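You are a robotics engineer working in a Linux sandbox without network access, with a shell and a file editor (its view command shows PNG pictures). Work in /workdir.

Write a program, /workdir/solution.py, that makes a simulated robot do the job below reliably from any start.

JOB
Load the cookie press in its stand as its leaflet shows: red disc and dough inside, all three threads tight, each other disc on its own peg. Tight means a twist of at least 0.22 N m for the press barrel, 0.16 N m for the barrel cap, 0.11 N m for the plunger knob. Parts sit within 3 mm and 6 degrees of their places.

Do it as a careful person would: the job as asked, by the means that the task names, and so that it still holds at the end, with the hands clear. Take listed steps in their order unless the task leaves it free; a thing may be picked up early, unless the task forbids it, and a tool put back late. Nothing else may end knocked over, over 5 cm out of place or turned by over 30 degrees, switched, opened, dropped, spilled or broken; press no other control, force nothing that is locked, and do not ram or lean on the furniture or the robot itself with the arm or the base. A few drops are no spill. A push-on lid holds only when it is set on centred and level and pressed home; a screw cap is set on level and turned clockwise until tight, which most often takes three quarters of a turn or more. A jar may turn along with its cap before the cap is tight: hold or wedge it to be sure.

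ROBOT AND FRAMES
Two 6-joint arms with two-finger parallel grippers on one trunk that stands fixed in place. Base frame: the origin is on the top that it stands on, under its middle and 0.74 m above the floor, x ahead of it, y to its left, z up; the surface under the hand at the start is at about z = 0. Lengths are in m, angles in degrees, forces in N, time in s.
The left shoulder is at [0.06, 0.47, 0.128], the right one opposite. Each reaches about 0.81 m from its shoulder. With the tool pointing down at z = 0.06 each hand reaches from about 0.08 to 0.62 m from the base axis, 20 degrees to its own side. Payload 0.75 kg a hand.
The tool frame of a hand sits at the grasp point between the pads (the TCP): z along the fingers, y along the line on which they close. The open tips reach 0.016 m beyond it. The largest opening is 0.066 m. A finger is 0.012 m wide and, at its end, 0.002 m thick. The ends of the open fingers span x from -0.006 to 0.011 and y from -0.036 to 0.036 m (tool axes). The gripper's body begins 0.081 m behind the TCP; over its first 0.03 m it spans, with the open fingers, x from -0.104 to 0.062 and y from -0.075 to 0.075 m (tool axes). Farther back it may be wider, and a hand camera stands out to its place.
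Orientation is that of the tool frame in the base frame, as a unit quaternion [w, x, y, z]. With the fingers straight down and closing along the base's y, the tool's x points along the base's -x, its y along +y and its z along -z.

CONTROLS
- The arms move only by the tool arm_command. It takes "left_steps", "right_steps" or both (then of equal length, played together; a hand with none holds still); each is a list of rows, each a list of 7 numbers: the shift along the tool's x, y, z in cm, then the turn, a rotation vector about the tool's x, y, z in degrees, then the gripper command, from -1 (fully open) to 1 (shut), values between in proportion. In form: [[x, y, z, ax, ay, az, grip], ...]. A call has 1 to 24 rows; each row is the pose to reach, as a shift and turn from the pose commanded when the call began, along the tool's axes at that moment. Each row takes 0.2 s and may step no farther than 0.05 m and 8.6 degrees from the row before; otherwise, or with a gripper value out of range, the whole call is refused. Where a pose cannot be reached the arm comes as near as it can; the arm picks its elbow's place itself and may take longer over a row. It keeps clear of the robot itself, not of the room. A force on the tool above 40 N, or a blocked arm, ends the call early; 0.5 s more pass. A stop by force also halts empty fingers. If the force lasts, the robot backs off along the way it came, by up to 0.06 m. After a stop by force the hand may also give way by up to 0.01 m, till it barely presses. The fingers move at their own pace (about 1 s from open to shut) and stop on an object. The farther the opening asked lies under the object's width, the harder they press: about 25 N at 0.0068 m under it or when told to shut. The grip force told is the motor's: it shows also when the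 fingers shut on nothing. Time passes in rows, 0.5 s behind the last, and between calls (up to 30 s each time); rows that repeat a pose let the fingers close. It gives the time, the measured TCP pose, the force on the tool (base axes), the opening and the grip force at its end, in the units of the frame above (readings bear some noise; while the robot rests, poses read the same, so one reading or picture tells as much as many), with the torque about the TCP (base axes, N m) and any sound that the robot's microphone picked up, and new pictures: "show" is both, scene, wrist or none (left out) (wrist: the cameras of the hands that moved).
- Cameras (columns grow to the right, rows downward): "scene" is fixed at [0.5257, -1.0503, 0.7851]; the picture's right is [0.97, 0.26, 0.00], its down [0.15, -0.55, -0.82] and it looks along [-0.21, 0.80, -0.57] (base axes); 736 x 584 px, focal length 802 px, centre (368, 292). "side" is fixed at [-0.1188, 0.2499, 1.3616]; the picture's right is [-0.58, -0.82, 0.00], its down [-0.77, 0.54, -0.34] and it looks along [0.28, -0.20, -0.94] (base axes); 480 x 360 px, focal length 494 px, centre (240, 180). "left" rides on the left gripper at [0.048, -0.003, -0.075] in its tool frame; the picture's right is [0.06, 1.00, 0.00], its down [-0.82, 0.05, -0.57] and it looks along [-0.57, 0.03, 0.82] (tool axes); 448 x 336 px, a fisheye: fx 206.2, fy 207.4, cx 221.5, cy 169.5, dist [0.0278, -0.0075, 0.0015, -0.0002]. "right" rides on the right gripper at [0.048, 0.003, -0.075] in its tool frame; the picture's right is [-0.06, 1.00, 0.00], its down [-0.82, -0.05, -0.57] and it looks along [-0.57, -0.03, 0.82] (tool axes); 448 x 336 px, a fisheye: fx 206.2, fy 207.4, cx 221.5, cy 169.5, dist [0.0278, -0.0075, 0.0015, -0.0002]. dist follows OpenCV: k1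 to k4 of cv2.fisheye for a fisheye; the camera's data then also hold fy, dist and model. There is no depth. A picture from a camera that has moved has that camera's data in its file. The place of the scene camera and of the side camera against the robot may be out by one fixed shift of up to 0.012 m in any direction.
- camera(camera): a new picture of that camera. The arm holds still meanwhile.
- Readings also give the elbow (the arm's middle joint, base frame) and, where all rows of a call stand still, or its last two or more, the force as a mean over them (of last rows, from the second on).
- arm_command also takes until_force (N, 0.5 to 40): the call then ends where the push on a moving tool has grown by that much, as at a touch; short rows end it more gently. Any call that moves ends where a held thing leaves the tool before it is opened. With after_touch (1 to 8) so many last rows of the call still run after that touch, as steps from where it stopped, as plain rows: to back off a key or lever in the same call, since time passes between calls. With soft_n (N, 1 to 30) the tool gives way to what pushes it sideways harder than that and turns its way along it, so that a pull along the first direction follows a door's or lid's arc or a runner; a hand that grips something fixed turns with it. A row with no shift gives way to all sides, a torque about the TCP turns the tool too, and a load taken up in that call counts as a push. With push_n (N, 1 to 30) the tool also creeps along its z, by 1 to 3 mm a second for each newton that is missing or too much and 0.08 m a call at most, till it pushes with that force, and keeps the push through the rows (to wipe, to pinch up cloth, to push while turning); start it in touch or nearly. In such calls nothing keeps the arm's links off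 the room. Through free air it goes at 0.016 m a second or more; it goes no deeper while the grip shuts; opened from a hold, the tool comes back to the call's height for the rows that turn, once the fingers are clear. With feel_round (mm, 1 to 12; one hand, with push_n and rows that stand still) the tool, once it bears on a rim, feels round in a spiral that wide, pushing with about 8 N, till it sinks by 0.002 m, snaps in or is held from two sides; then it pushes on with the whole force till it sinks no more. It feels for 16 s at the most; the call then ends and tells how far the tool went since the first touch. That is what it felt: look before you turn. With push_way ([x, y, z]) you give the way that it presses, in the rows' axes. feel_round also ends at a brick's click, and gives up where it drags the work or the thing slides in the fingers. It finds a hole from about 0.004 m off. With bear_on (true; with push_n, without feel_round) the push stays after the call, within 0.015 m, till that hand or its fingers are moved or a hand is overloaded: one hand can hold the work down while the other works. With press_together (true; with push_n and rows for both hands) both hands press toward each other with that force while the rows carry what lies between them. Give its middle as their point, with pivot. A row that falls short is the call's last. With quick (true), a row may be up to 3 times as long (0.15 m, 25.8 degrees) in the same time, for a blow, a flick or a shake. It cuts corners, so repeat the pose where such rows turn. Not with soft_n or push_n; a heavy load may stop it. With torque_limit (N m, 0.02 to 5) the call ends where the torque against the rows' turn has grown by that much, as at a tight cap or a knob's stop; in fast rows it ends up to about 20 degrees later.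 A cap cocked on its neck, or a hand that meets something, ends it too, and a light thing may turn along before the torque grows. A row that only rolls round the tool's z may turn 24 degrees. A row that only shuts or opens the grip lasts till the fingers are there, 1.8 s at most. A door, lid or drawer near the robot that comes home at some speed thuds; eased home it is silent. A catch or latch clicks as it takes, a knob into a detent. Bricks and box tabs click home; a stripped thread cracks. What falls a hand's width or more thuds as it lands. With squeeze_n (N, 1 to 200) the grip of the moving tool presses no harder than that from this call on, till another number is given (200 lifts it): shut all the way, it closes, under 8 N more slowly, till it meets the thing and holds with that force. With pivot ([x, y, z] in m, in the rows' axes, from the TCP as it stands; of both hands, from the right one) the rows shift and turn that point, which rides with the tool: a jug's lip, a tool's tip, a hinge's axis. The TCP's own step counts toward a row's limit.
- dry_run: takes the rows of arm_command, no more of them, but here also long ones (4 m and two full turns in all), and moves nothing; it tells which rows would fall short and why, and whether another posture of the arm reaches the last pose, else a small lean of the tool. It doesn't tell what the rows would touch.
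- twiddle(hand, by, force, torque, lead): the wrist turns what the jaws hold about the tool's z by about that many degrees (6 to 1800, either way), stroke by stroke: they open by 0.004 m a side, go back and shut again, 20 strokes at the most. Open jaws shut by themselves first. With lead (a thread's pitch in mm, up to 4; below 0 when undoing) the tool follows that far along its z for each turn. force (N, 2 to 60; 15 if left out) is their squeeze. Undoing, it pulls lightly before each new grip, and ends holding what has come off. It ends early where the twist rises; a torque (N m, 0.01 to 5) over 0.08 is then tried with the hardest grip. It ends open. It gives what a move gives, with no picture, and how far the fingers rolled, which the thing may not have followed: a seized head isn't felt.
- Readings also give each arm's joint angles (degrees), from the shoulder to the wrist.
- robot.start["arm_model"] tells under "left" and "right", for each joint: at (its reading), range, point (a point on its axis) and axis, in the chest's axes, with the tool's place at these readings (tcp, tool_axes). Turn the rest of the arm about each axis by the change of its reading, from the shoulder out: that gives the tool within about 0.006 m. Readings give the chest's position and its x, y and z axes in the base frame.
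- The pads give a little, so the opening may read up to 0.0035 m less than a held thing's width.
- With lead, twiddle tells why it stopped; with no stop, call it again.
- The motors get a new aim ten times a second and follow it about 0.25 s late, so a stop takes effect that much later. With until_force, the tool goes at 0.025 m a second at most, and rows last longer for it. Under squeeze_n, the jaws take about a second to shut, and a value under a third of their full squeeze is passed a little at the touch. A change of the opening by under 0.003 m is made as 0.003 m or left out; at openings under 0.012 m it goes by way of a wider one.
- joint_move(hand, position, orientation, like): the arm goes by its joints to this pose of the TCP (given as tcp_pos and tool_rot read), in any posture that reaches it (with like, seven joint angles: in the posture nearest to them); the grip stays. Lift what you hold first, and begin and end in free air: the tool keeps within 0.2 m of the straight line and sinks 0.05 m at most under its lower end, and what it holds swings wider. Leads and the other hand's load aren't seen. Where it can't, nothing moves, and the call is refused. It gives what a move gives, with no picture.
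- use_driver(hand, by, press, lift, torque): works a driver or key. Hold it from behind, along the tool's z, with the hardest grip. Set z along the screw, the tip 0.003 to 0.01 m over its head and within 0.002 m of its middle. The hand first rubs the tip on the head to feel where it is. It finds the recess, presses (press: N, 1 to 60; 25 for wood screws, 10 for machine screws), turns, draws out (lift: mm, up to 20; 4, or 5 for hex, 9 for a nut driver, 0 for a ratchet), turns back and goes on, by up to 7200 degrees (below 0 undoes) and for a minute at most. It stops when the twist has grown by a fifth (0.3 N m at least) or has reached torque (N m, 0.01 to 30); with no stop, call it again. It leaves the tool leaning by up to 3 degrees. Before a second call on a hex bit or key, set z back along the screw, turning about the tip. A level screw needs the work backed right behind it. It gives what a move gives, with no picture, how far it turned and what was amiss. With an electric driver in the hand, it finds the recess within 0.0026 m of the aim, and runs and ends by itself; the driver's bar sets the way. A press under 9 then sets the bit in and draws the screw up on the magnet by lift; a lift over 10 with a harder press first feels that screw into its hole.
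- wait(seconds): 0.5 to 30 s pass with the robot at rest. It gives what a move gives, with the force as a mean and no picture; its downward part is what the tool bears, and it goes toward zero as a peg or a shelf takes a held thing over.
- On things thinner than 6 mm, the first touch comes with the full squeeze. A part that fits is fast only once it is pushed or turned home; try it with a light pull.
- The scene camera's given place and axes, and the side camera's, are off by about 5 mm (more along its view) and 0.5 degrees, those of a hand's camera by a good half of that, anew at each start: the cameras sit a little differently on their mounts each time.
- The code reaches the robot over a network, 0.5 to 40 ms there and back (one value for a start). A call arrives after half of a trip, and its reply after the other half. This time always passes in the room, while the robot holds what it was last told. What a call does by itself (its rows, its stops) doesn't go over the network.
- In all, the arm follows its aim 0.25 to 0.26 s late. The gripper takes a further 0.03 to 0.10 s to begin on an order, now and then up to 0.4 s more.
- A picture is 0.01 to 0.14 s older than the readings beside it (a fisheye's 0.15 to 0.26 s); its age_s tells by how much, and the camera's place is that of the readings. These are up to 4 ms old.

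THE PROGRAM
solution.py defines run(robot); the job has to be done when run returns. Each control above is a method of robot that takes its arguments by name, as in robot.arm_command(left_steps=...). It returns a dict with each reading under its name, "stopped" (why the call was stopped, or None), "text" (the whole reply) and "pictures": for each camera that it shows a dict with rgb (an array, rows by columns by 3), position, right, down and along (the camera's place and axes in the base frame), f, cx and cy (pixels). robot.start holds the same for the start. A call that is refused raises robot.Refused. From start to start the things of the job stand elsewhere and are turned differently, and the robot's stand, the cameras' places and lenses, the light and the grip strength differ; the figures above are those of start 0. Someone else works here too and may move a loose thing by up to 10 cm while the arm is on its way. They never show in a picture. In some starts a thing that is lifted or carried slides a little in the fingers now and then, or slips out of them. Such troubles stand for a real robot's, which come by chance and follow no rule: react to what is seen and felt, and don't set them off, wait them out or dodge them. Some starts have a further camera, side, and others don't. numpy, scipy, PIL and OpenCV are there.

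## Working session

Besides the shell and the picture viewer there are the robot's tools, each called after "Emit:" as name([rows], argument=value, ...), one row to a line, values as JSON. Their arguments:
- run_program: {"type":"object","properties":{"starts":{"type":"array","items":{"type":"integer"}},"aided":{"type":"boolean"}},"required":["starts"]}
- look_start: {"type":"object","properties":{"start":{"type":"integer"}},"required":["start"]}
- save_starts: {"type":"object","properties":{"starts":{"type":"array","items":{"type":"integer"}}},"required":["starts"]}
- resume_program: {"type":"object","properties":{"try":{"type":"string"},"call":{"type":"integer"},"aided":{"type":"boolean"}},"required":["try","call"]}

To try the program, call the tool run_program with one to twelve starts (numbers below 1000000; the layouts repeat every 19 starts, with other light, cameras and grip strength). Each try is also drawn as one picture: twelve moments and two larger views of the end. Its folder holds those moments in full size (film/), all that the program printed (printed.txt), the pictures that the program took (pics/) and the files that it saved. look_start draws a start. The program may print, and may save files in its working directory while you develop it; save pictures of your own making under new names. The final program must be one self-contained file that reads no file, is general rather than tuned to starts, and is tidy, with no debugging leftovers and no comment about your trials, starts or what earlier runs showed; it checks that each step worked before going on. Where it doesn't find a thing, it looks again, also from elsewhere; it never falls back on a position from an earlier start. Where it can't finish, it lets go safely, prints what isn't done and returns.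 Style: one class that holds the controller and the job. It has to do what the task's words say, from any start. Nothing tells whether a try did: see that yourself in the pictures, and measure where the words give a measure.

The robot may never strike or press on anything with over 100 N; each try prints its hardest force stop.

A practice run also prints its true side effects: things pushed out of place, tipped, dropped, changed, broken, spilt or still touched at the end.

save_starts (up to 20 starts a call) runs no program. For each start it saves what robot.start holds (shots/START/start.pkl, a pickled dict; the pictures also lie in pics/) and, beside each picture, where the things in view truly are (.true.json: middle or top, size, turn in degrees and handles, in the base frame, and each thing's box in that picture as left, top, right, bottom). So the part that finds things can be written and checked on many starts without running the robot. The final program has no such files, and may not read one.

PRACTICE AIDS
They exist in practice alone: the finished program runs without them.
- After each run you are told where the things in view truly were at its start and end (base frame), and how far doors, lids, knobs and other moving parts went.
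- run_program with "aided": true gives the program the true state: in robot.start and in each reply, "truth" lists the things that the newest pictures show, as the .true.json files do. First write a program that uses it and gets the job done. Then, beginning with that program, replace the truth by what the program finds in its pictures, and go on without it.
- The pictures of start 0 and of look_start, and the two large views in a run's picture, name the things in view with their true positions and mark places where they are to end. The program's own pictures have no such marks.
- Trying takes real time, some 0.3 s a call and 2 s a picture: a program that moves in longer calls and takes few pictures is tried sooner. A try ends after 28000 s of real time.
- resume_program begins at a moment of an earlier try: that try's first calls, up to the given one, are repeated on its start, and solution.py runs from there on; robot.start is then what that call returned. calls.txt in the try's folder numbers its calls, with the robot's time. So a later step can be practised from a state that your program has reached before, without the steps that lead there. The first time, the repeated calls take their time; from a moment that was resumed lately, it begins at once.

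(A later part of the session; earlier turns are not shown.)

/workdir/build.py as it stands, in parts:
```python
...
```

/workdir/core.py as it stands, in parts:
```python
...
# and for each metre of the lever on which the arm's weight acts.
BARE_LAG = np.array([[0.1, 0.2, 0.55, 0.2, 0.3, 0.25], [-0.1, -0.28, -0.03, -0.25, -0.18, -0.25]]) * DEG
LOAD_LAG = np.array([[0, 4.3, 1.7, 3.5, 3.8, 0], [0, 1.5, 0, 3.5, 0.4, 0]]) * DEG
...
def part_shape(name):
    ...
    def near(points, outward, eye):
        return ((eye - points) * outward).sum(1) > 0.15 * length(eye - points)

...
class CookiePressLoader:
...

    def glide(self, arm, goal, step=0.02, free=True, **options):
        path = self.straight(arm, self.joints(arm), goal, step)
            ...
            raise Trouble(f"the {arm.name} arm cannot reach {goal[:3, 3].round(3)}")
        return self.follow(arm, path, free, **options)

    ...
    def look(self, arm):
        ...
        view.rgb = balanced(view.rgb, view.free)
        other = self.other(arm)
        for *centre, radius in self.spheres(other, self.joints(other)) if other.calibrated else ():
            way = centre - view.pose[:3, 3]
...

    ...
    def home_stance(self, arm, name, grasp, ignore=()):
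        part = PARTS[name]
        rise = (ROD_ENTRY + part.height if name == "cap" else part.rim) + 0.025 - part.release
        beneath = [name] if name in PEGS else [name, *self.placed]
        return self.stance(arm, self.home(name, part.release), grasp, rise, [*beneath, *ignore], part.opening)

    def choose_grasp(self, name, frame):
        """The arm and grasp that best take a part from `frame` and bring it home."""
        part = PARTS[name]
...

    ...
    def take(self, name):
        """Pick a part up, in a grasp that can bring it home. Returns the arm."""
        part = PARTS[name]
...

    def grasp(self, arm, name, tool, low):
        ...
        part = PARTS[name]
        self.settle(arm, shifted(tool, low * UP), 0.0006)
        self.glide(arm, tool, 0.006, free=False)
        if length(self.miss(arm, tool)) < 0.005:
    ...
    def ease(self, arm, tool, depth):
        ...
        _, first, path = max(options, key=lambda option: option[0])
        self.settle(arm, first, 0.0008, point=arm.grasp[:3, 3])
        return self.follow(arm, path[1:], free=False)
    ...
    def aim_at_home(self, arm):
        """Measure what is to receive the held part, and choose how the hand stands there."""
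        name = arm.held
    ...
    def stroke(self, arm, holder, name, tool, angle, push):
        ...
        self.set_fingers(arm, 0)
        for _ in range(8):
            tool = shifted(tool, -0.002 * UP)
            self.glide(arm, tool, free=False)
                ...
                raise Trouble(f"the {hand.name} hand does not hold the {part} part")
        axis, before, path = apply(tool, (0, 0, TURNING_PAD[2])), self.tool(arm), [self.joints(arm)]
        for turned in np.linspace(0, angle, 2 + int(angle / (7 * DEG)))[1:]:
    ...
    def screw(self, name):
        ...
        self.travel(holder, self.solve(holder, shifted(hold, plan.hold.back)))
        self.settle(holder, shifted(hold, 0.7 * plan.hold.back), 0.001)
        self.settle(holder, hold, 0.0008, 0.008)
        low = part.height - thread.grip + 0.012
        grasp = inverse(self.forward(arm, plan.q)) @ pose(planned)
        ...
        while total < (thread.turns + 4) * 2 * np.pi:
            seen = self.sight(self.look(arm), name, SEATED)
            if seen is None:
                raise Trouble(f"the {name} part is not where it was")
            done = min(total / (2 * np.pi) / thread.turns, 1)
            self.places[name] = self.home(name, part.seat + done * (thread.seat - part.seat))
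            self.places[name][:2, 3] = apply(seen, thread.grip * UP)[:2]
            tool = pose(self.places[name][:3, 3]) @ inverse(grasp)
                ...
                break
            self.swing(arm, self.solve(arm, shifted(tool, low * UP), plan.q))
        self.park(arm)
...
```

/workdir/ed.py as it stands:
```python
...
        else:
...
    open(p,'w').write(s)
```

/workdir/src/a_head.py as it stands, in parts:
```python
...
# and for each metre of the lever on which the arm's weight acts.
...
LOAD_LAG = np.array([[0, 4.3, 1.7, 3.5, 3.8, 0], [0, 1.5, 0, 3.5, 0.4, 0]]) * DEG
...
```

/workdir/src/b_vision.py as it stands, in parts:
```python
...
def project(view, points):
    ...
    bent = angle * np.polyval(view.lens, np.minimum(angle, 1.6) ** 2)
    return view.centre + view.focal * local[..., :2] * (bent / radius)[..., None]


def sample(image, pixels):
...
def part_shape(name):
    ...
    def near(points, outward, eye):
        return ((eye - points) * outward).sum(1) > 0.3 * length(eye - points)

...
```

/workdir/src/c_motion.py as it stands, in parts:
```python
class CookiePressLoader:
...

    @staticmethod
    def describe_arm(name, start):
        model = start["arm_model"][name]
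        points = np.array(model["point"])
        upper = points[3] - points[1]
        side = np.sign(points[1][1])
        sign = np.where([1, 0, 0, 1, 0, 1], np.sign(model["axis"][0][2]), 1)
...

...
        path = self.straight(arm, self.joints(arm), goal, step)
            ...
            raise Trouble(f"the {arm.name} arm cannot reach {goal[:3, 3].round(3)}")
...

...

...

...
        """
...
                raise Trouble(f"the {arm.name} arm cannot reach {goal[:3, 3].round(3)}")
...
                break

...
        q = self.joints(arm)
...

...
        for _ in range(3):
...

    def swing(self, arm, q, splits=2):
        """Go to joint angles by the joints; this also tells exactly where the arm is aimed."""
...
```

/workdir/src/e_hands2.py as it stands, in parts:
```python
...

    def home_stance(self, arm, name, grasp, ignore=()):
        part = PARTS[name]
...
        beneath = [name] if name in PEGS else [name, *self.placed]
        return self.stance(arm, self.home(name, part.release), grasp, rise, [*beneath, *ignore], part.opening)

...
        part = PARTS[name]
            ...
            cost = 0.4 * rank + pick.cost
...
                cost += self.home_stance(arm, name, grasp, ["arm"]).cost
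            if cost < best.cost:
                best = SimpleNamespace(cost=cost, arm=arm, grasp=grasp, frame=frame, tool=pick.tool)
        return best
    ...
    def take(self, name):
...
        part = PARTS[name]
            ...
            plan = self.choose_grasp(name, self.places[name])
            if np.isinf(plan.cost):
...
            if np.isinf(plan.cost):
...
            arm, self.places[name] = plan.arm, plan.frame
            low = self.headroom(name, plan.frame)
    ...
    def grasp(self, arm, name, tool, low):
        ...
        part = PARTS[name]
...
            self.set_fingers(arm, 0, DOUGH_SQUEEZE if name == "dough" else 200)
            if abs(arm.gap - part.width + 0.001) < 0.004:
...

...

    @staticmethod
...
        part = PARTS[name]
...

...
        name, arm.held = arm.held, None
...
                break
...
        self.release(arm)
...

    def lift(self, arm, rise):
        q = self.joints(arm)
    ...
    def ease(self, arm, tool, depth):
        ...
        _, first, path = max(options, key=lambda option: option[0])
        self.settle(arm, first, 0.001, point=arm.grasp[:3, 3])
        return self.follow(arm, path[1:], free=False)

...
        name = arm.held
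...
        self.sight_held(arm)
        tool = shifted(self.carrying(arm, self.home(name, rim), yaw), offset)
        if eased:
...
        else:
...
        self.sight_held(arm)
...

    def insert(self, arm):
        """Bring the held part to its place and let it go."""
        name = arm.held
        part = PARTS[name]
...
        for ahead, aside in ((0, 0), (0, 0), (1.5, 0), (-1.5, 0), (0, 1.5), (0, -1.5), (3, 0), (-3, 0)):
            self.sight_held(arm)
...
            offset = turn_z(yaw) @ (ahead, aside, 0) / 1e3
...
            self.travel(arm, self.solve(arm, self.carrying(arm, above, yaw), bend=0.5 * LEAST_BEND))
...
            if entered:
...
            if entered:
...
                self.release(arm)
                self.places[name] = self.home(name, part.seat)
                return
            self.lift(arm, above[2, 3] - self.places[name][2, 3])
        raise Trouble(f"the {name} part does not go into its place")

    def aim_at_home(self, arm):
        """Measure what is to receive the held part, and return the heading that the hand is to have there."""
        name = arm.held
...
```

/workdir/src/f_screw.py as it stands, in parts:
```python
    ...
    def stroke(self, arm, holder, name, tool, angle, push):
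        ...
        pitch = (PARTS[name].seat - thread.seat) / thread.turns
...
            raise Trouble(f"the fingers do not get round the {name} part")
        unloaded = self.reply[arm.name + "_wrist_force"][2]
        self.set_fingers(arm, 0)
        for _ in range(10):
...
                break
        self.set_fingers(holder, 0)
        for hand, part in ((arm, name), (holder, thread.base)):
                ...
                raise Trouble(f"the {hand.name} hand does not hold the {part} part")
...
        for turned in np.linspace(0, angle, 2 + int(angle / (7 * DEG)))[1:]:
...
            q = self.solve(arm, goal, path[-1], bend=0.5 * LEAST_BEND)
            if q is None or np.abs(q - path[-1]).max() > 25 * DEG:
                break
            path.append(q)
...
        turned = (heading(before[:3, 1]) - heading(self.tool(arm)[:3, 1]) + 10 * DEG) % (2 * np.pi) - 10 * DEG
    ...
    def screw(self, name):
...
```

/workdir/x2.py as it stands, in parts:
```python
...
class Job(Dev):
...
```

```bash
cd /workdir && grep -c "learnt_lag" src/c_motion.py && python3 - <<'E'
def edit(p,*pairs):
    s=open(p).read()
    for a,b in pairs:
        if isinstance(a,tuple):
            i=s.index(a[0]); j=s.index(a[1],i) if a[1] else len(s); s=s[:i]+b+s[j:]
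        else:
            assert a in s,(p,a); s=s.replace(a,b)
    open(p,'w').write(s)
import inspect
open('ed.py','w').write('''def edit(p,*pairs):
    p='/workdir/'+p; s=open(p).read()
    for a,b in pairs:
        if isinstance(a,tuple):
            i=s.index(a[0]); j=s.index(a[1],i) if a[1] else len(s); s=s[:i]+b+s[j:]
        else:
            assert a in s,(p,a); s=s.replace(a,b)
    open(p,'w').write(s)
''')
edit('src/a_head.py',("[[0.1, 0.2, 0.55, 0.2, 0.3, 0.25], [-0.1,","[[0.2, 0.2, 0.55, 0.2, 0.3, 0.25], [-0.2,"))
edit('src/c_motion.py',(("    def settle(","    def swing("),'''    def settle(self, arm, goal, within=0.0007, point=(0, 0, 0), back=0.012 * UP):
        """Bring a point of the tool to rest at its goal; its height counts less.

        Small corrections make the joints stick and jump, so each new try backs off and comes in again.
        """
        for attempt in range(6):
            path = [self.joints(arm)]
            if attempt or (self.miss(arm, goal) @ back < 0.5 * back @ back):
                path += self.straight(arm, path[0], shifted(goal, back)) or []
                path.append(path[-1])
            approach = self.straight(arm, path[-1], goal, 0.005)
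            if approach is None:
                raise Trouble(f"the {arm.name} arm cannot reach {goal[:3, 3].round(3)}")
            self.follow(arm, path[1:] + approach)
            if length(self.miss(arm, goal, point) * (1, 1, 0.3)) < within * (1 + 0.15 * attempt):
                break

    def press(self, arm, depth):
        """Aim lower by `depth`, whatever the tool is touching."""
        q = self.joints(arm)
        lower = self.solve(arm, shifted(self.tool(arm), -depth * UP), q, bend=0)
        self.send(arm, [arm.aim + (0 if lower is None else lower - q)] * 2)

    def sink(self, arm, goal, step=0.005):
        """Go down to a pose, and press on a little if the tool stays high. Returns how high it stays."""
        if self.miss(arm, goal)[2] > 0.004:
            self.glide(arm, goal, step, free=False)
        for _ in range(3):
            if 0.001 < self.miss(arm, goal)[2] < 0.008:
                self.press(arm, min(self.miss(arm, goal)[2], 0.002))
        return self.miss(arm, goal)[2]

'''),
("    def glide(self, arm, goal, step=0.02, free=True, **options):","    def glide(self, arm, goal, step=0.02, free=True):"),
("return self.follow(arm, path, free, **options)","return self.follow(arm, path, free)"))
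edit('src/d_see.py',(("        other = self.other(arm)\n        for *centre","        return view\n\n    def camera_pose"),""))
edit('src/b_vision.py',("> 0.15 * length(eye - points)","> 0.3 * length(eye - points)"))
edit('src/e_hands2.py',
(("        self.settle(arm, shifted(tool, low * UP), 0.0006)\n        self.glide(arm, tool, 0.006","            self.set_fingers(arm, 0, DOUGH"),'''        self.settle(arm, shifted(tool, low * UP))
        if self.sink(arm, tool) < 0.004:
'''),
('''            if np.isinf(plan.cost):
                raise Trouble(f"no hand can bring the {name} part to its place")
''','''            if np.isinf(plan.cost):
                plan = self.choose_grasp(name, self.places[name], homeward=False)
            if np.isinf(plan.cost):
                raise Trouble(f"no hand can get at the {name} part")
'''),
('''    def choose_grasp(self, name, frame):
        """The arm and grasp that best take a part from `frame` and bring it home."""''','''    def choose_grasp(self, name, frame, homeward=True):
        """The arm and grasp that best take a part from `frame` and, if `homeward`, bring it to its place."""'''),
("            if cost < best.cost:\n                cost += self.home","            if cost < best.cost and homeward:\n                cost += self.home"),
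('"""Pick a part up, in a grasp that can bring it home. Returns the arm."""','"""Pick a part up, if possible in a grasp that can bring it to its place. Returns the arm."""'),
("    def lift(self, arm, rise):",'''    def free_spots(self, name):
        """Points of the table with room for a part, the nearest to the well first."""
        spots = table_grid(0.03, 0, np.array([[0.1, -0.3], [0.52, 0.4]])).reshape(-1, 3)
        rooms = [length(np.maximum(np.abs(apply(inverse(self.stand), spots)[:, :2]) - STAND_HALF, 0)),
                 -apply(inverse(self.leaflet), spots)[:, 0], length(spots) - 0.06]
        rooms += [length((spots - arm.shoulder)[:, :2]) - 0.12 for arm in self.arms]
        rooms += [length((spots - tray)[:, :2]) - 0.06 for tray in self.trays]
        rooms += [length((spots - middle(other, frame))[:, :2]) - self.extent(other)
                  for other, frame in self.places.items() if other != name]
        spots = spots[np.min(rooms, axis=0) > self.extent(name) + 0.025]
        return spots[np.argsort(length(spots - self.home("ring", 0)[:3, 3]))]

    @staticmethod
    def extent(name):
        part = PARTS[name]
        return np.hypot(part.radius, part.height / 2) if name == "barrel" else part.radius

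    def set_down(self, arm):
        """Put the held part on a free spot of the table from which a hand can bring it to its place."""
        name, arm.held = arm.held, None
        rest, yaws = (resting_poses(name)[0][0], np.arange(0, 360, 45) * DEG) if name == "barrel" else (pose(), (0,))
        rise, best, tool = self.headroom(name, rest) + 0.035, np.inf, None
        for rank, spot in enumerate(self.free_spots(name)[::2]):
            for yaw in yaws:
                frame = on_table(*spot[:2], yaw) @ rest
                stance = self.stance(arm, frame, arm.grasp, rise, [name, "arm"])
                if stance.cost < best and (cost := stance.cost + min(self.choose_grasp(name, frame).cost, 50)) < best:
                    best, tool = cost, stance.tool
            if best < 2 + 0.3 * rank:
                break
        arm.held = name
        if tool is None:
            raise Trouble(f"there is no room to put the {name} part down")
        self.travel(arm, self.solve(arm, shifted(tool, rise * UP)))
        self.settle(arm, shifted(tool, 0.01 * UP), 0.003)
        self.sink(arm, shifted(tool, -0.001 * UP), 0.003)
        self.release(arm)
        self.places[name] = tool @ arm.grasp

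    def lift(self, arm, rise):'''),
("self.settle(arm, first, 0.0008, point","self.settle(arm, first, 0.001, point"),
(("    def enter(","    def aim_at_home"),'''    def enter(self, arm, yaw, offset, rim, floor, eased):
        """Lower the held part from over `rim` to `floor`. Returns the height at which its foot then shows."""
        name = arm.held
        self.settle(arm, self.carrying(arm, self.home(name, rim + 0.012), yaw), 0.004)
        self.sight_held(arm)
        tool = shifted(self.carrying(arm, self.home(name, rim), yaw), offset)
        if eased:
            self.ease(arm, tool, rim - floor)
        else:
            self.settle(arm, shifted(tool, 0.005 * UP), point=arm.grasp[:3, 3])
        self.sink(arm, shifted(tool, (floor - rim) * UP), 0.002)
        self.sight_held(arm)
        return self.places[name][2, 3] - self.stand[2, 3]

    def insert(self, arm):
        """Bring the held part to its place and let it go."""
        name = arm.held
        part = PARTS[name]
        floor = THREADS[name].seat if name == "barrel" else max(part.release - 0.001, part.rim - 0.012)
        for ahead, aside in ((0, 0), (0, 0), (1.5, 0), (-1.5, 0), (0, 1.5), (0, -1.5), (3, 0), (-3, 0)):
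            self.sight_held(arm)
            yaw = self.aim_at_home(arm)
            offset = turn_z(yaw) @ (ahead, aside, 0) / 1e3
            above = self.home(name, self.clear_height(name))
            self.travel(arm, self.solve(arm, self.carrying(arm, above, yaw), bend=0.5 * LEAST_BEND))
            entered = name != "cap" or self.enter(arm, yaw, offset, ROD_ENTRY, ROD_ENTRY - 0.016, False) < ROD_ENTRY - 0.012
            if entered:
                foot = self.enter(arm, yaw, offset, part.rim, floor, name in ("ring", "barrel", "plunger", "cap"))
                entered = foot < max(part.release, floor) + 0.0035
            if name == "barrel" and foot < (part.seat + floor) / 2:
                self.lift(arm, 0.04)
                arm.grasp, self.barrel_end_known = arm.grasp @ END_FOR_END, True
                raise Trouble("the barrel's thread did not catch, so its other end goes down")
            if entered:
                self.sink(arm, shifted(self.tool(arm), (self.home(name, part.release)[2, 3] - self.places[name][2, 3]) * UP))
                self.release(arm)
                self.places[name] = self.home(name, part.seat)
                return
            self.lift(arm, above[2, 3] - self.places[name][2, 3])
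        raise Trouble(f"the {name} part does not go into its place")

'''),
("        rise = (ROD_ENTRY + part.height if name == \"cap\" else part.rim) + 0.025 - part.release\n","        rise = self.clear_height(name) - part.release\n"),
("    def home_stance(",'''    @staticmethod
    def clear_height(name):
        """The height at which a part's foot is well clear of all that it goes into or over."""
        return PARTS["knob" if name == "cap" else name].rim + 0.025

    def home_stance('''),
('and choose how the hand stands there."""','and return the heading that the hand is to have there."""'),
('''to its place")
        return stance
''','''to its place")
        return heading(stance.tool[:3, 1]) - np.pi / 2
'''))
edit('src/f_screw.py',
(("        self.glide(arm, tool, 0.006, free=False)","            raise Trouble(f\"the fingers do not"),"        if self.sink(arm, tool) > 0.004:\n"),
(("        for _ in range(8):\n            tool = shifted","        self.set_fingers(holder, 0)"),'''        for _ in range(10):
            self.press(arm, 0.002)
            if not push or self.reply[arm.name + "_wrist_force"][2] - unloaded > push:
                break
'''),
(("        axis, before, path =","        turned = (heading"),'''        before, q = self.tool(arm), self.joints(arm)
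        axis, path = apply(before, (0, 0, TURNING_PAD[2])), [q]
        for turned in np.linspace(0, angle, 2 + int(angle / (7 * DEG)))[1:]:
            goal = shifted(about(axis, -turned * UP) @ before, -pitch * turned / (2 * np.pi) * UP)
            q = self.solve(arm, goal, path[-1], bend=0.5 * LEAST_BEND)
            if q is None or np.abs(q - path[-1]).max() > 25 * DEG:
                break
            path.append(q)
        ended = self.follow(arm, path[1:], free=False, bias=self.pressing(arm), torque_limit=thread.torque)
'''),
("        self.settle(holder, shifted(hold, 0.7 * plan.hold.back), 0.001)\n        self.settle(holder, hold, 0.0008, 0.008)\n","        for share in (0.7, 0):\n            self.settle(holder, shifted(hold, share * plan.hold.back), back=0.2 * plan.hold.back)\n"),
("            seen = self.sight(self.look(arm), name, SEATED)\n            if seen is None:\n                raise Trouble(f\"the {name} part","            seen = self.sight(self.without(self.look(arm), [name] if name != mark else []), mark, SEATED)\n            if seen is None:\n                raise Trouble(f\"the {mark} part"),
("self.places[name][:2, 3] = apply(seen, thread.grip * UP)[:2]","self.places[name][:2, 3] = self.places[mark][:2, 3] = apply(seen, 0.85 * PARTS[mark].height * UP)[:2]"),
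("shifted(tool, low * UP), 0.0006)","shifted(tool, low * UP), 0.0007 if name == \"cap\" else 0.0012)"),
("self.swing(arm, self.solve(arm, shifted(tool, low * UP), plan.q))","self.swing(arm, self.solve(arm, shifted(tool, (low + 0.012) * UP), plan.q))"))
E
sed -n '/def stroke/,/def screw/p' src/f_screw.py
```

```text
5
    def stroke(self, arm, holder, name, tool, angle, push):
        """Grip a part and turn it clockwise. Returns how far it went and whether the twist ended that."""
        thread = THREADS[name]
        pitch = (PARTS[name].seat - thread.seat) / thread.turns
        if self.sink(arm, tool) > 0.004:
            raise Trouble(f"the fingers do not get round the {name} part")
        unloaded = self.reply[arm.name + "_wrist_force"][2]
        self.set_fingers(arm, 0)
        for _ in range(10):
            self.press(arm, 0.002)
            if not push or self.reply[arm.name + "_wrist_force"][2] - unloaded > push:
                break
        self.set_fingers(holder, 0)
        for hand, part in ((arm, name), (holder, thread.base)):
            if abs(hand.gap - PARTS[part].width + 0.001) > 0.004:
                raise Trouble(f"the {hand.name} hand does not hold the {part} part")
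        before, q = self.tool(arm), self.joints(arm)
        axis, path = apply(before, (0, 0, TURNING_PAD[2])), [q]
        for turned in np.linspace(0, angle, 2 + int(angle / (7 * DEG)))[1:]:
            goal = shifted(about(axis, -turned * UP) @ before, -pitch * turned / (2 * np.pi) * UP)
            q = self.solve(arm, goal, path[-1], bend=0.5 * LEAST_BEND)
            if q is None or np.abs(q - path[-1]).max() > 25 * DEG:
                break
            path.append(q)
        ended = self.follow(arm, path[1:], free=False, bias=self.pressing(arm), torque_limit=thread.torque)
        turned = (heading(before[:3, 1]) - heading(self.tool(arm)[:3, 1]) + 10 * DEG) % (2 * np.pi) - 10 * DEG
        self.set_fingers(holder, PARTS[thread.base].opening)
        self.set_fingers(arm, OPENING)
        return turned, bool(ended) and "torque" in ended

    def screw(self, name):
```

```bash
cd /workdir && python3 - <<'E'
from ed import edit
edit('src/f_screw.py',
(("        for _ in range(10):","        self.set_fingers(holder, 0)"),'''        before = self.tool(arm)
        for pressed in np.arange(1, 11) * 0.002:
            self.press(arm, 0.002)
            if not push or self.reply[arm.name + "_wrist_force"][2] - unloaded > push:
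                break
'''),
("        before, q = self.tool(arm), self.joints(arm)\n        axis, path = apply(before, (0, 0, TURNING_PAD[2])), [q]","        axis, path = apply(before, (0, 0, TURNING_PAD[2])), [self.joints(arm)]"),
("-pitch * turned / (2 * np.pi) * UP)","-(pressed + pitch * turned / (2 * np.pi)) * UP)"),
("bias=self.pressing(arm), ",""))
edit('x2.py',("def choose_grasp(s,name,frame):\n        p=super().choose_grasp(name,frame)\n        print(","def choose_grasp(s,name,frame,homeward=True):\n        p=super().choose_grasp(name,frame,homeward)\n        if sys._getframe(1).f_code.co_name=='take': print("))
E
cat >> x2.py <<'E'
    def put(c,n):
        for k in range(4):
            try:
                arm=next((a for a in c.arms if a.held==n),None) or c.take(n); c.insert(arm); break
            except Trouble as e:
                print(' TROUBLE',e)
                if k==3: raise
                for a in c.arms:
                    if a.held: c.set_down(a); c.report(n)
        c.placed.append(n); r=c.inspect(arm,n); print(' inspect',n,r and (r[0]*1000,r[1]/DEG)); c.report(); c.checkpoint(n)
    def go(c):
        for n in PARTS:
            if n not in c.placed: c.put(n)
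            if n in THREADS and n not in c.tight: c.screw(n); c.report(); c.checkpoint(n+'_tight')
E
cat > e5.py <<'E'
def run(robot):
    t0=time.time(); c=Job.restore(robot,'/workdir/runs/047_start0/ck_red.pkl')
    for a in c.arms: a.learnt_lag=np.zeros((2,6))
    try: c.go()
    except Exception: traceback.print_exc(file=sys.stdout,chain=False)
    c.dump(); print('real',time.time()-t0)
E
python3 build.py x2.py e5.py && python3 -c "import solution"
```

```text
(no output)
```

Emit:
resume_program(try="047_start0", call=198, aided=true)

```text
start 0: the program ran to its end; ended at 248 s after 34 calls; force stops 0; side effects: press barrel is still touched; picture: runs/049_start0/film.png
truly, at the start (base frame, m): press stand middle [0.207, -0.053, 0.028], turned 155.0 degrees; nose ring middle [0.43, 0.34, 0.01], turned -38.0 degrees; blue disc middle [0.234, -0.242, 0.016], turned -112.0 degrees; red disc middle [0.302, -0.269, 0.016], turned -112.0 degrees; green disc middle [0.371, -0.297, 0.016], turned -112.0 degrees; yellow disc middle [0.44, -0.324, 0.016], turned -112.0 degrees; chilled dough log middle [0.257, 0.248, 0.034], turned -75.0 degrees; press plunger middle [0.138, 0.116, 0.045], turned 68.0 degrees; press barrel middle [0.481, 0.205, 0.026], turned -3.0 degrees; barrel cap middle [0.26, 0.122, 0.009], turned 176.0 degrees; plunger knob middle [0.39, 0.127, 0.016], turned -73.0 degrees; white saucer middle [0.257, 0.248, 0.007], turned -75.0 degrees; ribbed drainer middle [0.337, -0.283, 0.007], turned -112.0 degrees; press leaflet middle [0.634, -0.03, 0.133], turned -90.0 degrees
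truly, at the end (base frame, m): press stand middle [0.206, -0.052, 0.028], turned 155.0 degrees; nose ring middle [0.268, -0.082, 0.032], turned -94.0 degrees; blue disc middle [0.234, -0.242, 0.016], turned -112.0 degrees; red disc middle [0.269, -0.081, 0.028], turned -82.0 degrees; green disc middle [0.371, -0.297, 0.016], turned -112.0 degrees; yellow disc middle [0.44, -0.324, 0.016], turned -112.0 degrees; chilled dough log middle [0.257, 0.248, 0.034], turned -75.0 degrees; press plunger middle [0.138, 0.116, 0.045], turned 68.0 degrees; press barrel middle [0.269, -0.082, 0.122], turned 106.0 degrees; barrel cap middle [0.26, 0.122, 0.009], turned 176.0 degrees; plunger knob middle [0.39, 0.127, 0.016], turned -73.0 degrees; ribbed drainer middle [0.337, -0.283, 0.007], turned -112.0 degrees; sugar bee middle [0.305, -0.58, 0.038], turned 0.0 degrees; sugar bee middle [0.253, -0.58, 0.038], turned 0.0 degrees; cake pillar middle [0.357, -0.58, 0.05], turned -90.0 degrees; sugar bee middle [0.305, -0.635, 0.038], turned 0.0 degrees
 plan barrel 1.09 left lean 75
   [204] sight barrel 1.00/84 1.00/84 err [-0.8  0.8  0.4] tilt 90.0
   [207] sight barrel 1.00/80 1.00/80 err [-0.5  0.7  0.3] tilt 90.0
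   [213] held barrel 1.00/74 1.00/74 change [-0.4 -0.8  0.2] 0.1 err [-0.7 -0.1 -0.3] foot 102.7 tilt 90.1 90 F [-1.0, 1.0, -1.8]
   [216] stand True 0.97/47 err [-1.   1.5  0.2] 0.1
   [216] sight ring 0.97/120 0.97/120 err [-0.8  1.7 -0.6] tilt 0.3
REFUSED joint_move it found no way there; nothing moved {'position': [0.27, -0.072, 0.196], 'like': [66.296, 15.308, 0.0, 108.434, -18.545, -23.427, 13.049]}
   [223] held barrel 1.00/74 1.00/74 change [-1.4  1.1 -0.1] 0.4 err [-1.3  1.9 -1.5] foot 55.5 tilt 0.4 179 F [-0.5, 0.2, 0.9]
   [230] held barrel 1.00/74 1.00/74 change [ 0.3  0.3 -0.1] 0.6 err [-1.8  2.1 -1. ] foot 31.0 tilt 0.3 180 F [-0.8, 2.6, 0.9]
 TROUBLE the barrel's thread did not catch, so its other end goes down
Traceback (most recent call last):
  File "solution.py", line 1561, in run
    try: c.go()
         ~~~~^^
  File "solution.py", line 1555, in go
    if n not in c.placed: c.put(n)
                          ~~~~~^^^
  File "solution.py", line 1551, in put
    if a.held: c.set_down(a); c.report(n)
               ~~~~~~~~~~^^^
  File "solution.py", line 1210, in set_down
    if stance.cost < best and (cost := stance.cost + min(self.choose_grasp(name, frame).cost, 50)) < best:
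                                                         ^^^^^^^^^^^^^^^^^^^^^^^^^^^^^^^^^^^
AttributeError: 'NoneType' object has no attribute 'cost'
real 56.60170817375183
```

```bash
cd /workdir && python3 - <<'E'
from ed import edit
edit('x2.py',("-p.grasp[2,2])/DEG)))); return p","-p.grasp[2,2])/DEG))))\n        return p"))
edit('e5.py',("chain=False)","chain=False); c.checkpoint('fail')"))
E
python3 build.py x2.py e5.py && python3 -c "import solution"
```

```text
(no output)
```

Emit:
resume_program(try="047_start0", call=198, aided=true)

```text
start 0: the program ran to its end; ended at 916 s after 517 calls; force stops 0; side effects: press plunger is still touched; picture: runs/050_start0/film.png
truly, at the start (base frame, m): press stand middle [0.207, -0.053, 0.028], turned 155.0 degrees; nose ring middle [0.43, 0.34, 0.01], turned -38.0 degrees; blue disc middle [0.234, -0.242, 0.016], turned -112.0 degrees; red disc middle [0.302, -0.269, 0.016], turned -112.0 degrees; green disc middle [0.371, -0.297, 0.016], turned -112.0 degrees; yellow disc middle [0.44, -0.324, 0.016], turned -112.0 degrees; chilled dough log middle [0.257, 0.248, 0.034], turned -75.0 degrees; press plunger middle [0.138, 0.116, 0.045], turned 68.0 degrees; press barrel middle [0.481, 0.205, 0.026], turned -3.0 degrees; barrel cap middle [0.26, 0.122, 0.009], turned 176.0 degrees; plunger knob middle [0.39, 0.127, 0.016], turned -73.0 degrees; white saucer middle [0.257, 0.248, 0.007], turned -75.0 degrees; ribbed drainer middle [0.337, -0.283, 0.007], turned -112.0 degrees; press leaflet middle [0.634, -0.03, 0.133], turned -90.0 degrees
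truly, at the end (base frame, m): press stand middle [0.208, -0.054, 0.028], turned 155.0 degrees; nose ring middle [0.269, -0.082, 0.032], turned -97.0 degrees; blue disc middle [0.234, -0.242, 0.016], turned -112.0 degrees; red disc middle [0.27, -0.082, 0.028], turned -85.0 degrees; green disc middle [0.371, -0.297, 0.016], turned -112.0 degrees; yellow disc middle [0.44, -0.324, 0.016], turned -112.0 degrees; chilled dough log middle [0.27, -0.083, 0.061], turned 90.0 degrees; press plunger middle [0.27, -0.083, 0.136], turned 35.0 degrees; press barrel middle [0.269, -0.082, 0.081], turned -91.0 degrees; barrel cap middle [0.269, -0.082, 0.128], turned -20.0 degrees; plunger knob middle [0.654, 0.302, 0.02], turned 160.0 degrees; ribbed drainer middle [0.337, -0.283, 0.007], turned -112.0 degrees; white saucer middle [0.257, 0.248, 0.007], turned -75.0 degrees; press leaflet middle [0.634, -0.03, 0.133], turned -90.0 degrees
  1.1 -0.3] -0.1
   [637] sight cap 0.90/87 0.90/87 err [-1.1  0.5 -1.5] tilt 0.4
 TROUBLE the left hand cannot bring the knob part to its place
  TRUTH knob [-110.4  -76.6] z0 t0 y-88
 plan knob 0.14 left lean 30
   [652] sight knob 0.83/54 0.83/54 err [-2.7  2.6 -0.5] tilt 0.0
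   [655] sight knob 0.79/57 0.79/57 err [-2.6  2.7 -0.6] tilt 0.0
   [665] held knob 0.74/34 0.74/34 change [ 0.9  0.6 -1.3] 3.3 err [-3.9  4.   0.6] foot 58.1 tilt 3.3 1 F [1.0, -0.9, -1.2]
   [670] stand True 0.98/57 err [-0.8  1.3 -0.1] -0.2
   [670] sight cap 0.91/87 0.91/87 err [-1.4  0.6 -1.3] tilt 0.3
   [676] held knob 0.74/34 0.74/35 change [-0.3 -0.6  0.5] 0.6 err [-2.2  3.4  0.5] foot 193.0 tilt 1.0 4 F [1.8, -4.9, 0.7]
   [685] held knob 0.58/33 0.45/34 change [ 0.1  0.4 -0.3] 5.3 err [-2.4  4.1  0.5] foot 176.1 tilt 5.1 1 F [0.5, 0.2, 3.1]
   [686 arm_command t=882.8] heard: thud
   [690] stand True 0.97/39 err [-1.   1.  -0.1] -0.1
   [690] sight knob 0.21/55 0.19/57 err None tilt None
 inspect knob None
  TRUTH ring [ 0.9 -0.4] z22 t0 y-97 | red [-0.  -0.8] z25 t0 y-85 | barrel [ 0.9 -0.4] z31 t0 y-91 | dough [-0.4  0.1] z31 t0 y90 | plunger [0.5 0.5] z91 t0 y34 | cap [ 0.9 -0.4] z119 t0 y-20 | knob [-185.8 -511.1] z-6 t90 y160
== checkpoint knob call 691 t=886.2
 plan screw knob 1.57 right lean 0 stroke 320 holder [-69.  22. 113.   0. -40.   0.] lean 85
   [695] stand True 0.98/56 err [-1.1  0.8 -0.4] -0.1
   [695] sight cap 0.91/88 0.91/88 err [-1.1 -0.4 -2.3] tilt 0.1
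   [706] sight cap 0.78/43 0.78/43 err [-0.6  0.9 -1.3] tilt 0.1
Traceback (most recent call last):
  File "solution.py", line 1562, in run
    try: c.go()
         ~~~~^^
  File "solution.py", line 1557, in go
    if n in THREADS and n not in c.tight: c.screw(n); c.report(); c.checkpoint(n+'_tight')
                                          ~~~~~~~^^^
  File "solution.py", line 1434, in screw
    turned, stopped = self.stroke(arm, holder, name, tool, plan.stroke, push)
                      ~~~~~~~~~~~^^^^^^^^^^^^^^^^^^^^^^^^^^^^^^^^^^^^^^^^^^^^
  File "solution.py", line 1541, in stroke
    r=super().stroke(arm,holder,name,tool,angle,push); print(f'   [{s.robot.n}] stroke',round(r[0]/DEG),r[1],'push',round(push),end=''); s.report(name,THREADS[name].base); return r
  File "solution.py", line 1388, in stroke
    raise Trouble(f"the {hand.name} hand does not hold the {part} part")
<run_path>.Trouble: the right hand does not hold the knob part
== checkpoint fail call 711 t=915.7
real 764.1554110050201
```

```bash
cd /workdir && ls && wc -l src/*.py && cat src/a_head.py
```

```text
build.py
core.py
devbase.py
dv.py
e1.py
e2.py
e3.py
e4.py
e5.py
e6.py
ed.py
ef.py
lib0.py
lib1.py
lib2.py
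mont.py
pics
runs
shots
solution.py
src
start0
t1.py
t10.py
t11.py
t12.py
t13.py
t14.py
t15.py
t16.py
t17.py
t18.py
t19.py
t2.py
t20.py
t21.py
t22.py
t23.py
t24.py
t25.py
t26.py
t3.py
t4.py
t5.py
t6.py
t7.py
t8.py
t9.py
v
x1.py
x2.py
  192 src/a_head.py
  247 src/b_vision.py
   51 src/b_vision2.py
  336 src/c_motion.py
  142 src/d_see.py
   95 src/d_see2.py
   20 src/e_hands.py
  237 src/e_hands2.py
  126 src/f_screw.py
 1446 total
"""Load the cookie press as its leaflet shows.

The leaflet's order is: nose ring into the stand, red disc into the ring, barrel, dough,
plunger, cap, knob, and last the blue, green and yellow discs onto their pegs.

The arms' readings are some degrees off, so each arm first calibrates itself on the stand,
whose shape is known. Parts are then found and measured with the hand cameras. Lengths are
in metres and angles in radians; poses are 4 x 4 matrices in the base frame.
"""
from contextlib import suppress
from itertools import product
from types import SimpleNamespace

import cv2
import numpy as np
from scipy.optimize import least_squares
from scipy.spatial.transform import Rotation

DEG = np.pi / 180
UP = np.array([0.0, 0.0, 1.0])

# The arm: its six joints among the seven that are read, and its gripper.
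JOINTS = [0, 1, 3, 4, 5, 6]
OPENING = 0.066
PAD = np.array([0.004, 0, 0.010])
TURNING_PAD = np.array([0.001, 0, 0.010])
CAMERA = np.array([0.048, 0, -0.075])
LEAST_BEND = 9 * DEG
# How far each joint rests from its aim after a falling and after a rising move: with no load,
# and for each metre of the lever on which the arm's weight acts.
BARE_LAG = np.array([[0.2, 0.2, 0.55, 0.2, 0.3, 0.25], [-0.2, -0.28, -0.03, -0.25, -0.18, -0.25]]) * DEG
LOAD_LAG = np.array([[0, 4.3, 1.7, 3.5, 3.8, 0], [0, 1.5, 0, 3.5, 0.4, 0]]) * DEG
# Spheres (x, y, z, radius) in the tool frame; a finger's y counts from its pad.
FINGER_SPHERES = np.array([[4, 2, 10, 4], [2, 7, -8, 9], [0, 13, -28, 16], [8, 17, -50, 20], [-14, 17, -55, 18]]) / 1e3
BODY_SPHERES = np.array([[-6, y, -98, 28] for y in (-50, -25, 0, 25, 50)] + [
    [49, 0, -78, 15], [-85, 0, -112, 31], [-48, 0, -125, 25], [0, 0, -145, 40], [0, 0, -195, 40]]) / 1e3
FINGER_OUTLINE = np.array([[9, 0, 15], [-1, 0, 15], [-27, 7, -52], [-32, 8, -75], [-32, 90, -80], [20, 90, -80],
                           [25, 32, -57], [27, 26, -44], [19.5, 25, -37.5]]) / 1e3
MAST_SPHERES = np.array([[0, 0, 20, 55], [0, 0, 70, 45]] + [[-0.3 * z, 0, 90 + z, 28] for z in range(20, 420, 30)]) / 1e3

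# The stand, with x from its well to its end peg.
STAND_HALF = np.array([0.115, 0.065])
STAND_TOP = 0.026
WELL_X, WELL_RADIUS, WELL_FLOOR = -0.068, 0.032, 0.022
BOSS_RADIUS, BOSS_TOP, PEG_TOP = 0.014, 0.0365, 0.055
PEGS = {"blue": (0.012, 0.032), "green": (0.012, -0.032), "yellow": (0.076, 0.0)}

# The parts, in the leaflet's order. A part's frame sits in the middle of its foot, with z along
# its axis. The pads take it at `grip`, where it is `width` wide, and part to `opening` to let go.
# Over the table, its foot meets what receives it at `rim`, is let go at `release` and rests at `seat`.
PARTS = {name: SimpleNamespace(receiver=receiver, **dict(zip(
    ("radius", "height", "grip", "width", "opening", "rim", "release", "seat"), np.array(sizes) / 1e3)))
    for name, receiver, *sizes in (
        ("ring", "stand", 31, 20, 14, 62, 66, 26, 22, 22),
        ("red", "ring", 26, 6, 6, 52, 58, 42, 41, 25),
        ("barrel", "ring", 26.5, 100, 65, 53, 66, 42, 36, 36),
        ("dough", "barrel", 21.5, 60, 52, 41, 56, 131, 91, 31),
        ("plunger", "barrel", 23, 90, 68, 12, 40, 131, 91, 91),
        ("cap", "barrel", 31, 17, 9, 62, 66, 131, 124, 124),
        ("knob", "cap", 20, 31, 21, 40, 56, 181, 177, 177),
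        ("blue", "stand", 26, 6, 4, 52, 58, 55, 36.5, 36.5),
        ("green", "stand", 26, 6, 4, 52, 58, 55, 36.5, 36.5),
        ("yellow", "stand", 26, 6, 4, 52, 58, 55, 36.5, 36.5))}
SAUCER_FLOOR, DRAINER_TOP = 0.004, 0.013
DOUGH_SQUEEZE = 4
# The cap's foot is at this height when its hole meets the tip of the plunger's rod.
ROD_ENTRY = 0.167

# While one hand turns a part by `grip` till the twist reaches `torque`, the other keeps `base`
# from turning along, at `height` over the table. Tight, the part rests at `seat`.
THREADS = {
    "barrel": SimpleNamespace(grip=0.085, turns=1.5, seat=0.031, torque=0.34, base="ring", height=0.038, leans=(45, 55, 65)),
    "cap": SimpleNamespace(grip=0.009, turns=1.5, seat=0.119, torque=0.26, base="barrel", height=0.085, leans=(70, 78, 85)),
    "knob": SimpleNamespace(grip=0.021, turns=6.0, seat=0.170, torque=0.15, base="plunger", height=0.148, leans=(85, -85))}

# How far a first guess may be off, as three shifts and three turns: for a thing that lies loose,
# one that sits in the stand, one that has just been put there, and one between the pads (tool axes).
LOOSE = (0.005, 0.005, 1e-4, 1e-4, 1e-4, 0.1)
SEATED = (0.003, 0.003, 0.0007, 0.01, 0.01, 1e-4)
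JUST_PUT = (0.001, 0.001, 0.004, 0.06, 0.06, 1e-4)
GRIPPED = (0.002, 0.0005, 0.002, 0.01, 0.08, 0.01)

# The leaflet leans away from the robot; its frame sits in the middle of its foot.
LEAFLET_HALF_WIDTH, LEAFLET_DEPTH, LEAFLET_HEIGHT = 0.21, 0.193, 0.265

# The parts of the table on which things are looked for: least and greatest x and y.
TABLE = np.array([[-0.04, -0.46], [0.66, 0.52]])
LEAFLET_AREA = np.array([[0.33, -0.22], [0.65, 0.22]])
# How far ahead and to either side the arms may go.
ROOM = (0.73, 0.59)


class Trouble(Exception):
    """A step did not go as planned."""


# ---------------------------------------------------------------- geometry

def pose(position=(0, 0, 0), rotation=None):
    result = np.eye(4)
    result[:3, 3] = position
    if rotation is not None:
        result[:3, :3] = rotation
    return result


def turn(vector):
    """Rotation matrix of a rotation vector."""
    return cv2.Rodrigues(np.asarray(vector, float))[0]


def turn_y(angle):
    c, s = np.cos(angle), np.sin(angle)
    return np.array([[c, 0, s], [0, 1, 0], [-s, 0, c]])


def turn_z(angle):
    c, s = np.cos(angle), np.sin(angle)
    return np.array([[c, -s, 0], [s, c, 0], [0, 0, 1]])


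def nudge(x):
    """Pose of a shift x[:3] and a rotation vector x[3:]."""
    return pose(x[:3], turn(x[3:]))


def as_nudge(frame):
    return np.r_[frame[:3, 3], Rotation.from_matrix(frame[:3, :3]).as_rotvec()]


def inverse(frame):
    return pose(-frame[:3, :3].T @ frame[:3, 3], frame[:3, :3].T)


def apply(frame, points):
    return np.asarray(points) @ frame[:3, :3].T + frame[:3, 3]


def shifted(frame, shift):
    return pose(frame[:3, 3] + shift, frame[:3, :3])


def heading(vector):
    return np.arctan2(vector[1], vector[0])


def length(vector):
    return np.linalg.norm(vector, axis=-1)


def wrapped(angle):
    return (angle + np.pi) % (2 * np.pi) - np.pi


def pointing(yaw, pitch=0.0):
    """Tool axes with the fingers down, leaning by `pitch` toward the heading `yaw`."""
    return turn_z(yaw) @ turn_y(np.pi - pitch)


def grasp_frame(height, lean, pad=PAD):
    """A part's frame in the tool frame, when the pads hold it at `height` and lean from its axis."""
    axes = pointing(0, lean)
    return inverse(pose(height * UP - axes @ pad, axes))


def on_table(x, y, yaw=0.0, z=0.0):
    return pose((x, y, z), turn_z(yaw))


def about(point, vector):
    """The motion that turns everything about a point by a rotation vector."""
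    return pose(point, turn(vector)) @ pose(-point)


def middle(name, frame):
    return apply(frame, PARTS[name].height / 2 * UP)


def tilt(frame):
    return np.arccos(np.clip(frame[2, 2], -1, 1))


END_FOR_END = pose(PARTS["barrel"].height * UP, turn_y(np.pi))


def resting_poses(name):
    """The ways in which a loose part may rest over the origin, each with the headings that differ."""
    part = PARTS[name]
    if name == "barrel":
        return [(pose((-part.height / 2, 0, part.radius), turn_y(np.pi / 2)), np.arange(0, 180, 7.5) * DEG)]
    heights = (SAUCER_FLOOR,) if name == "dough" else (DRAINER_TOP,) if name == "red" or name in PEGS else (0,)
    return [(pose(z * UP), (0,)) for z in heights]
```

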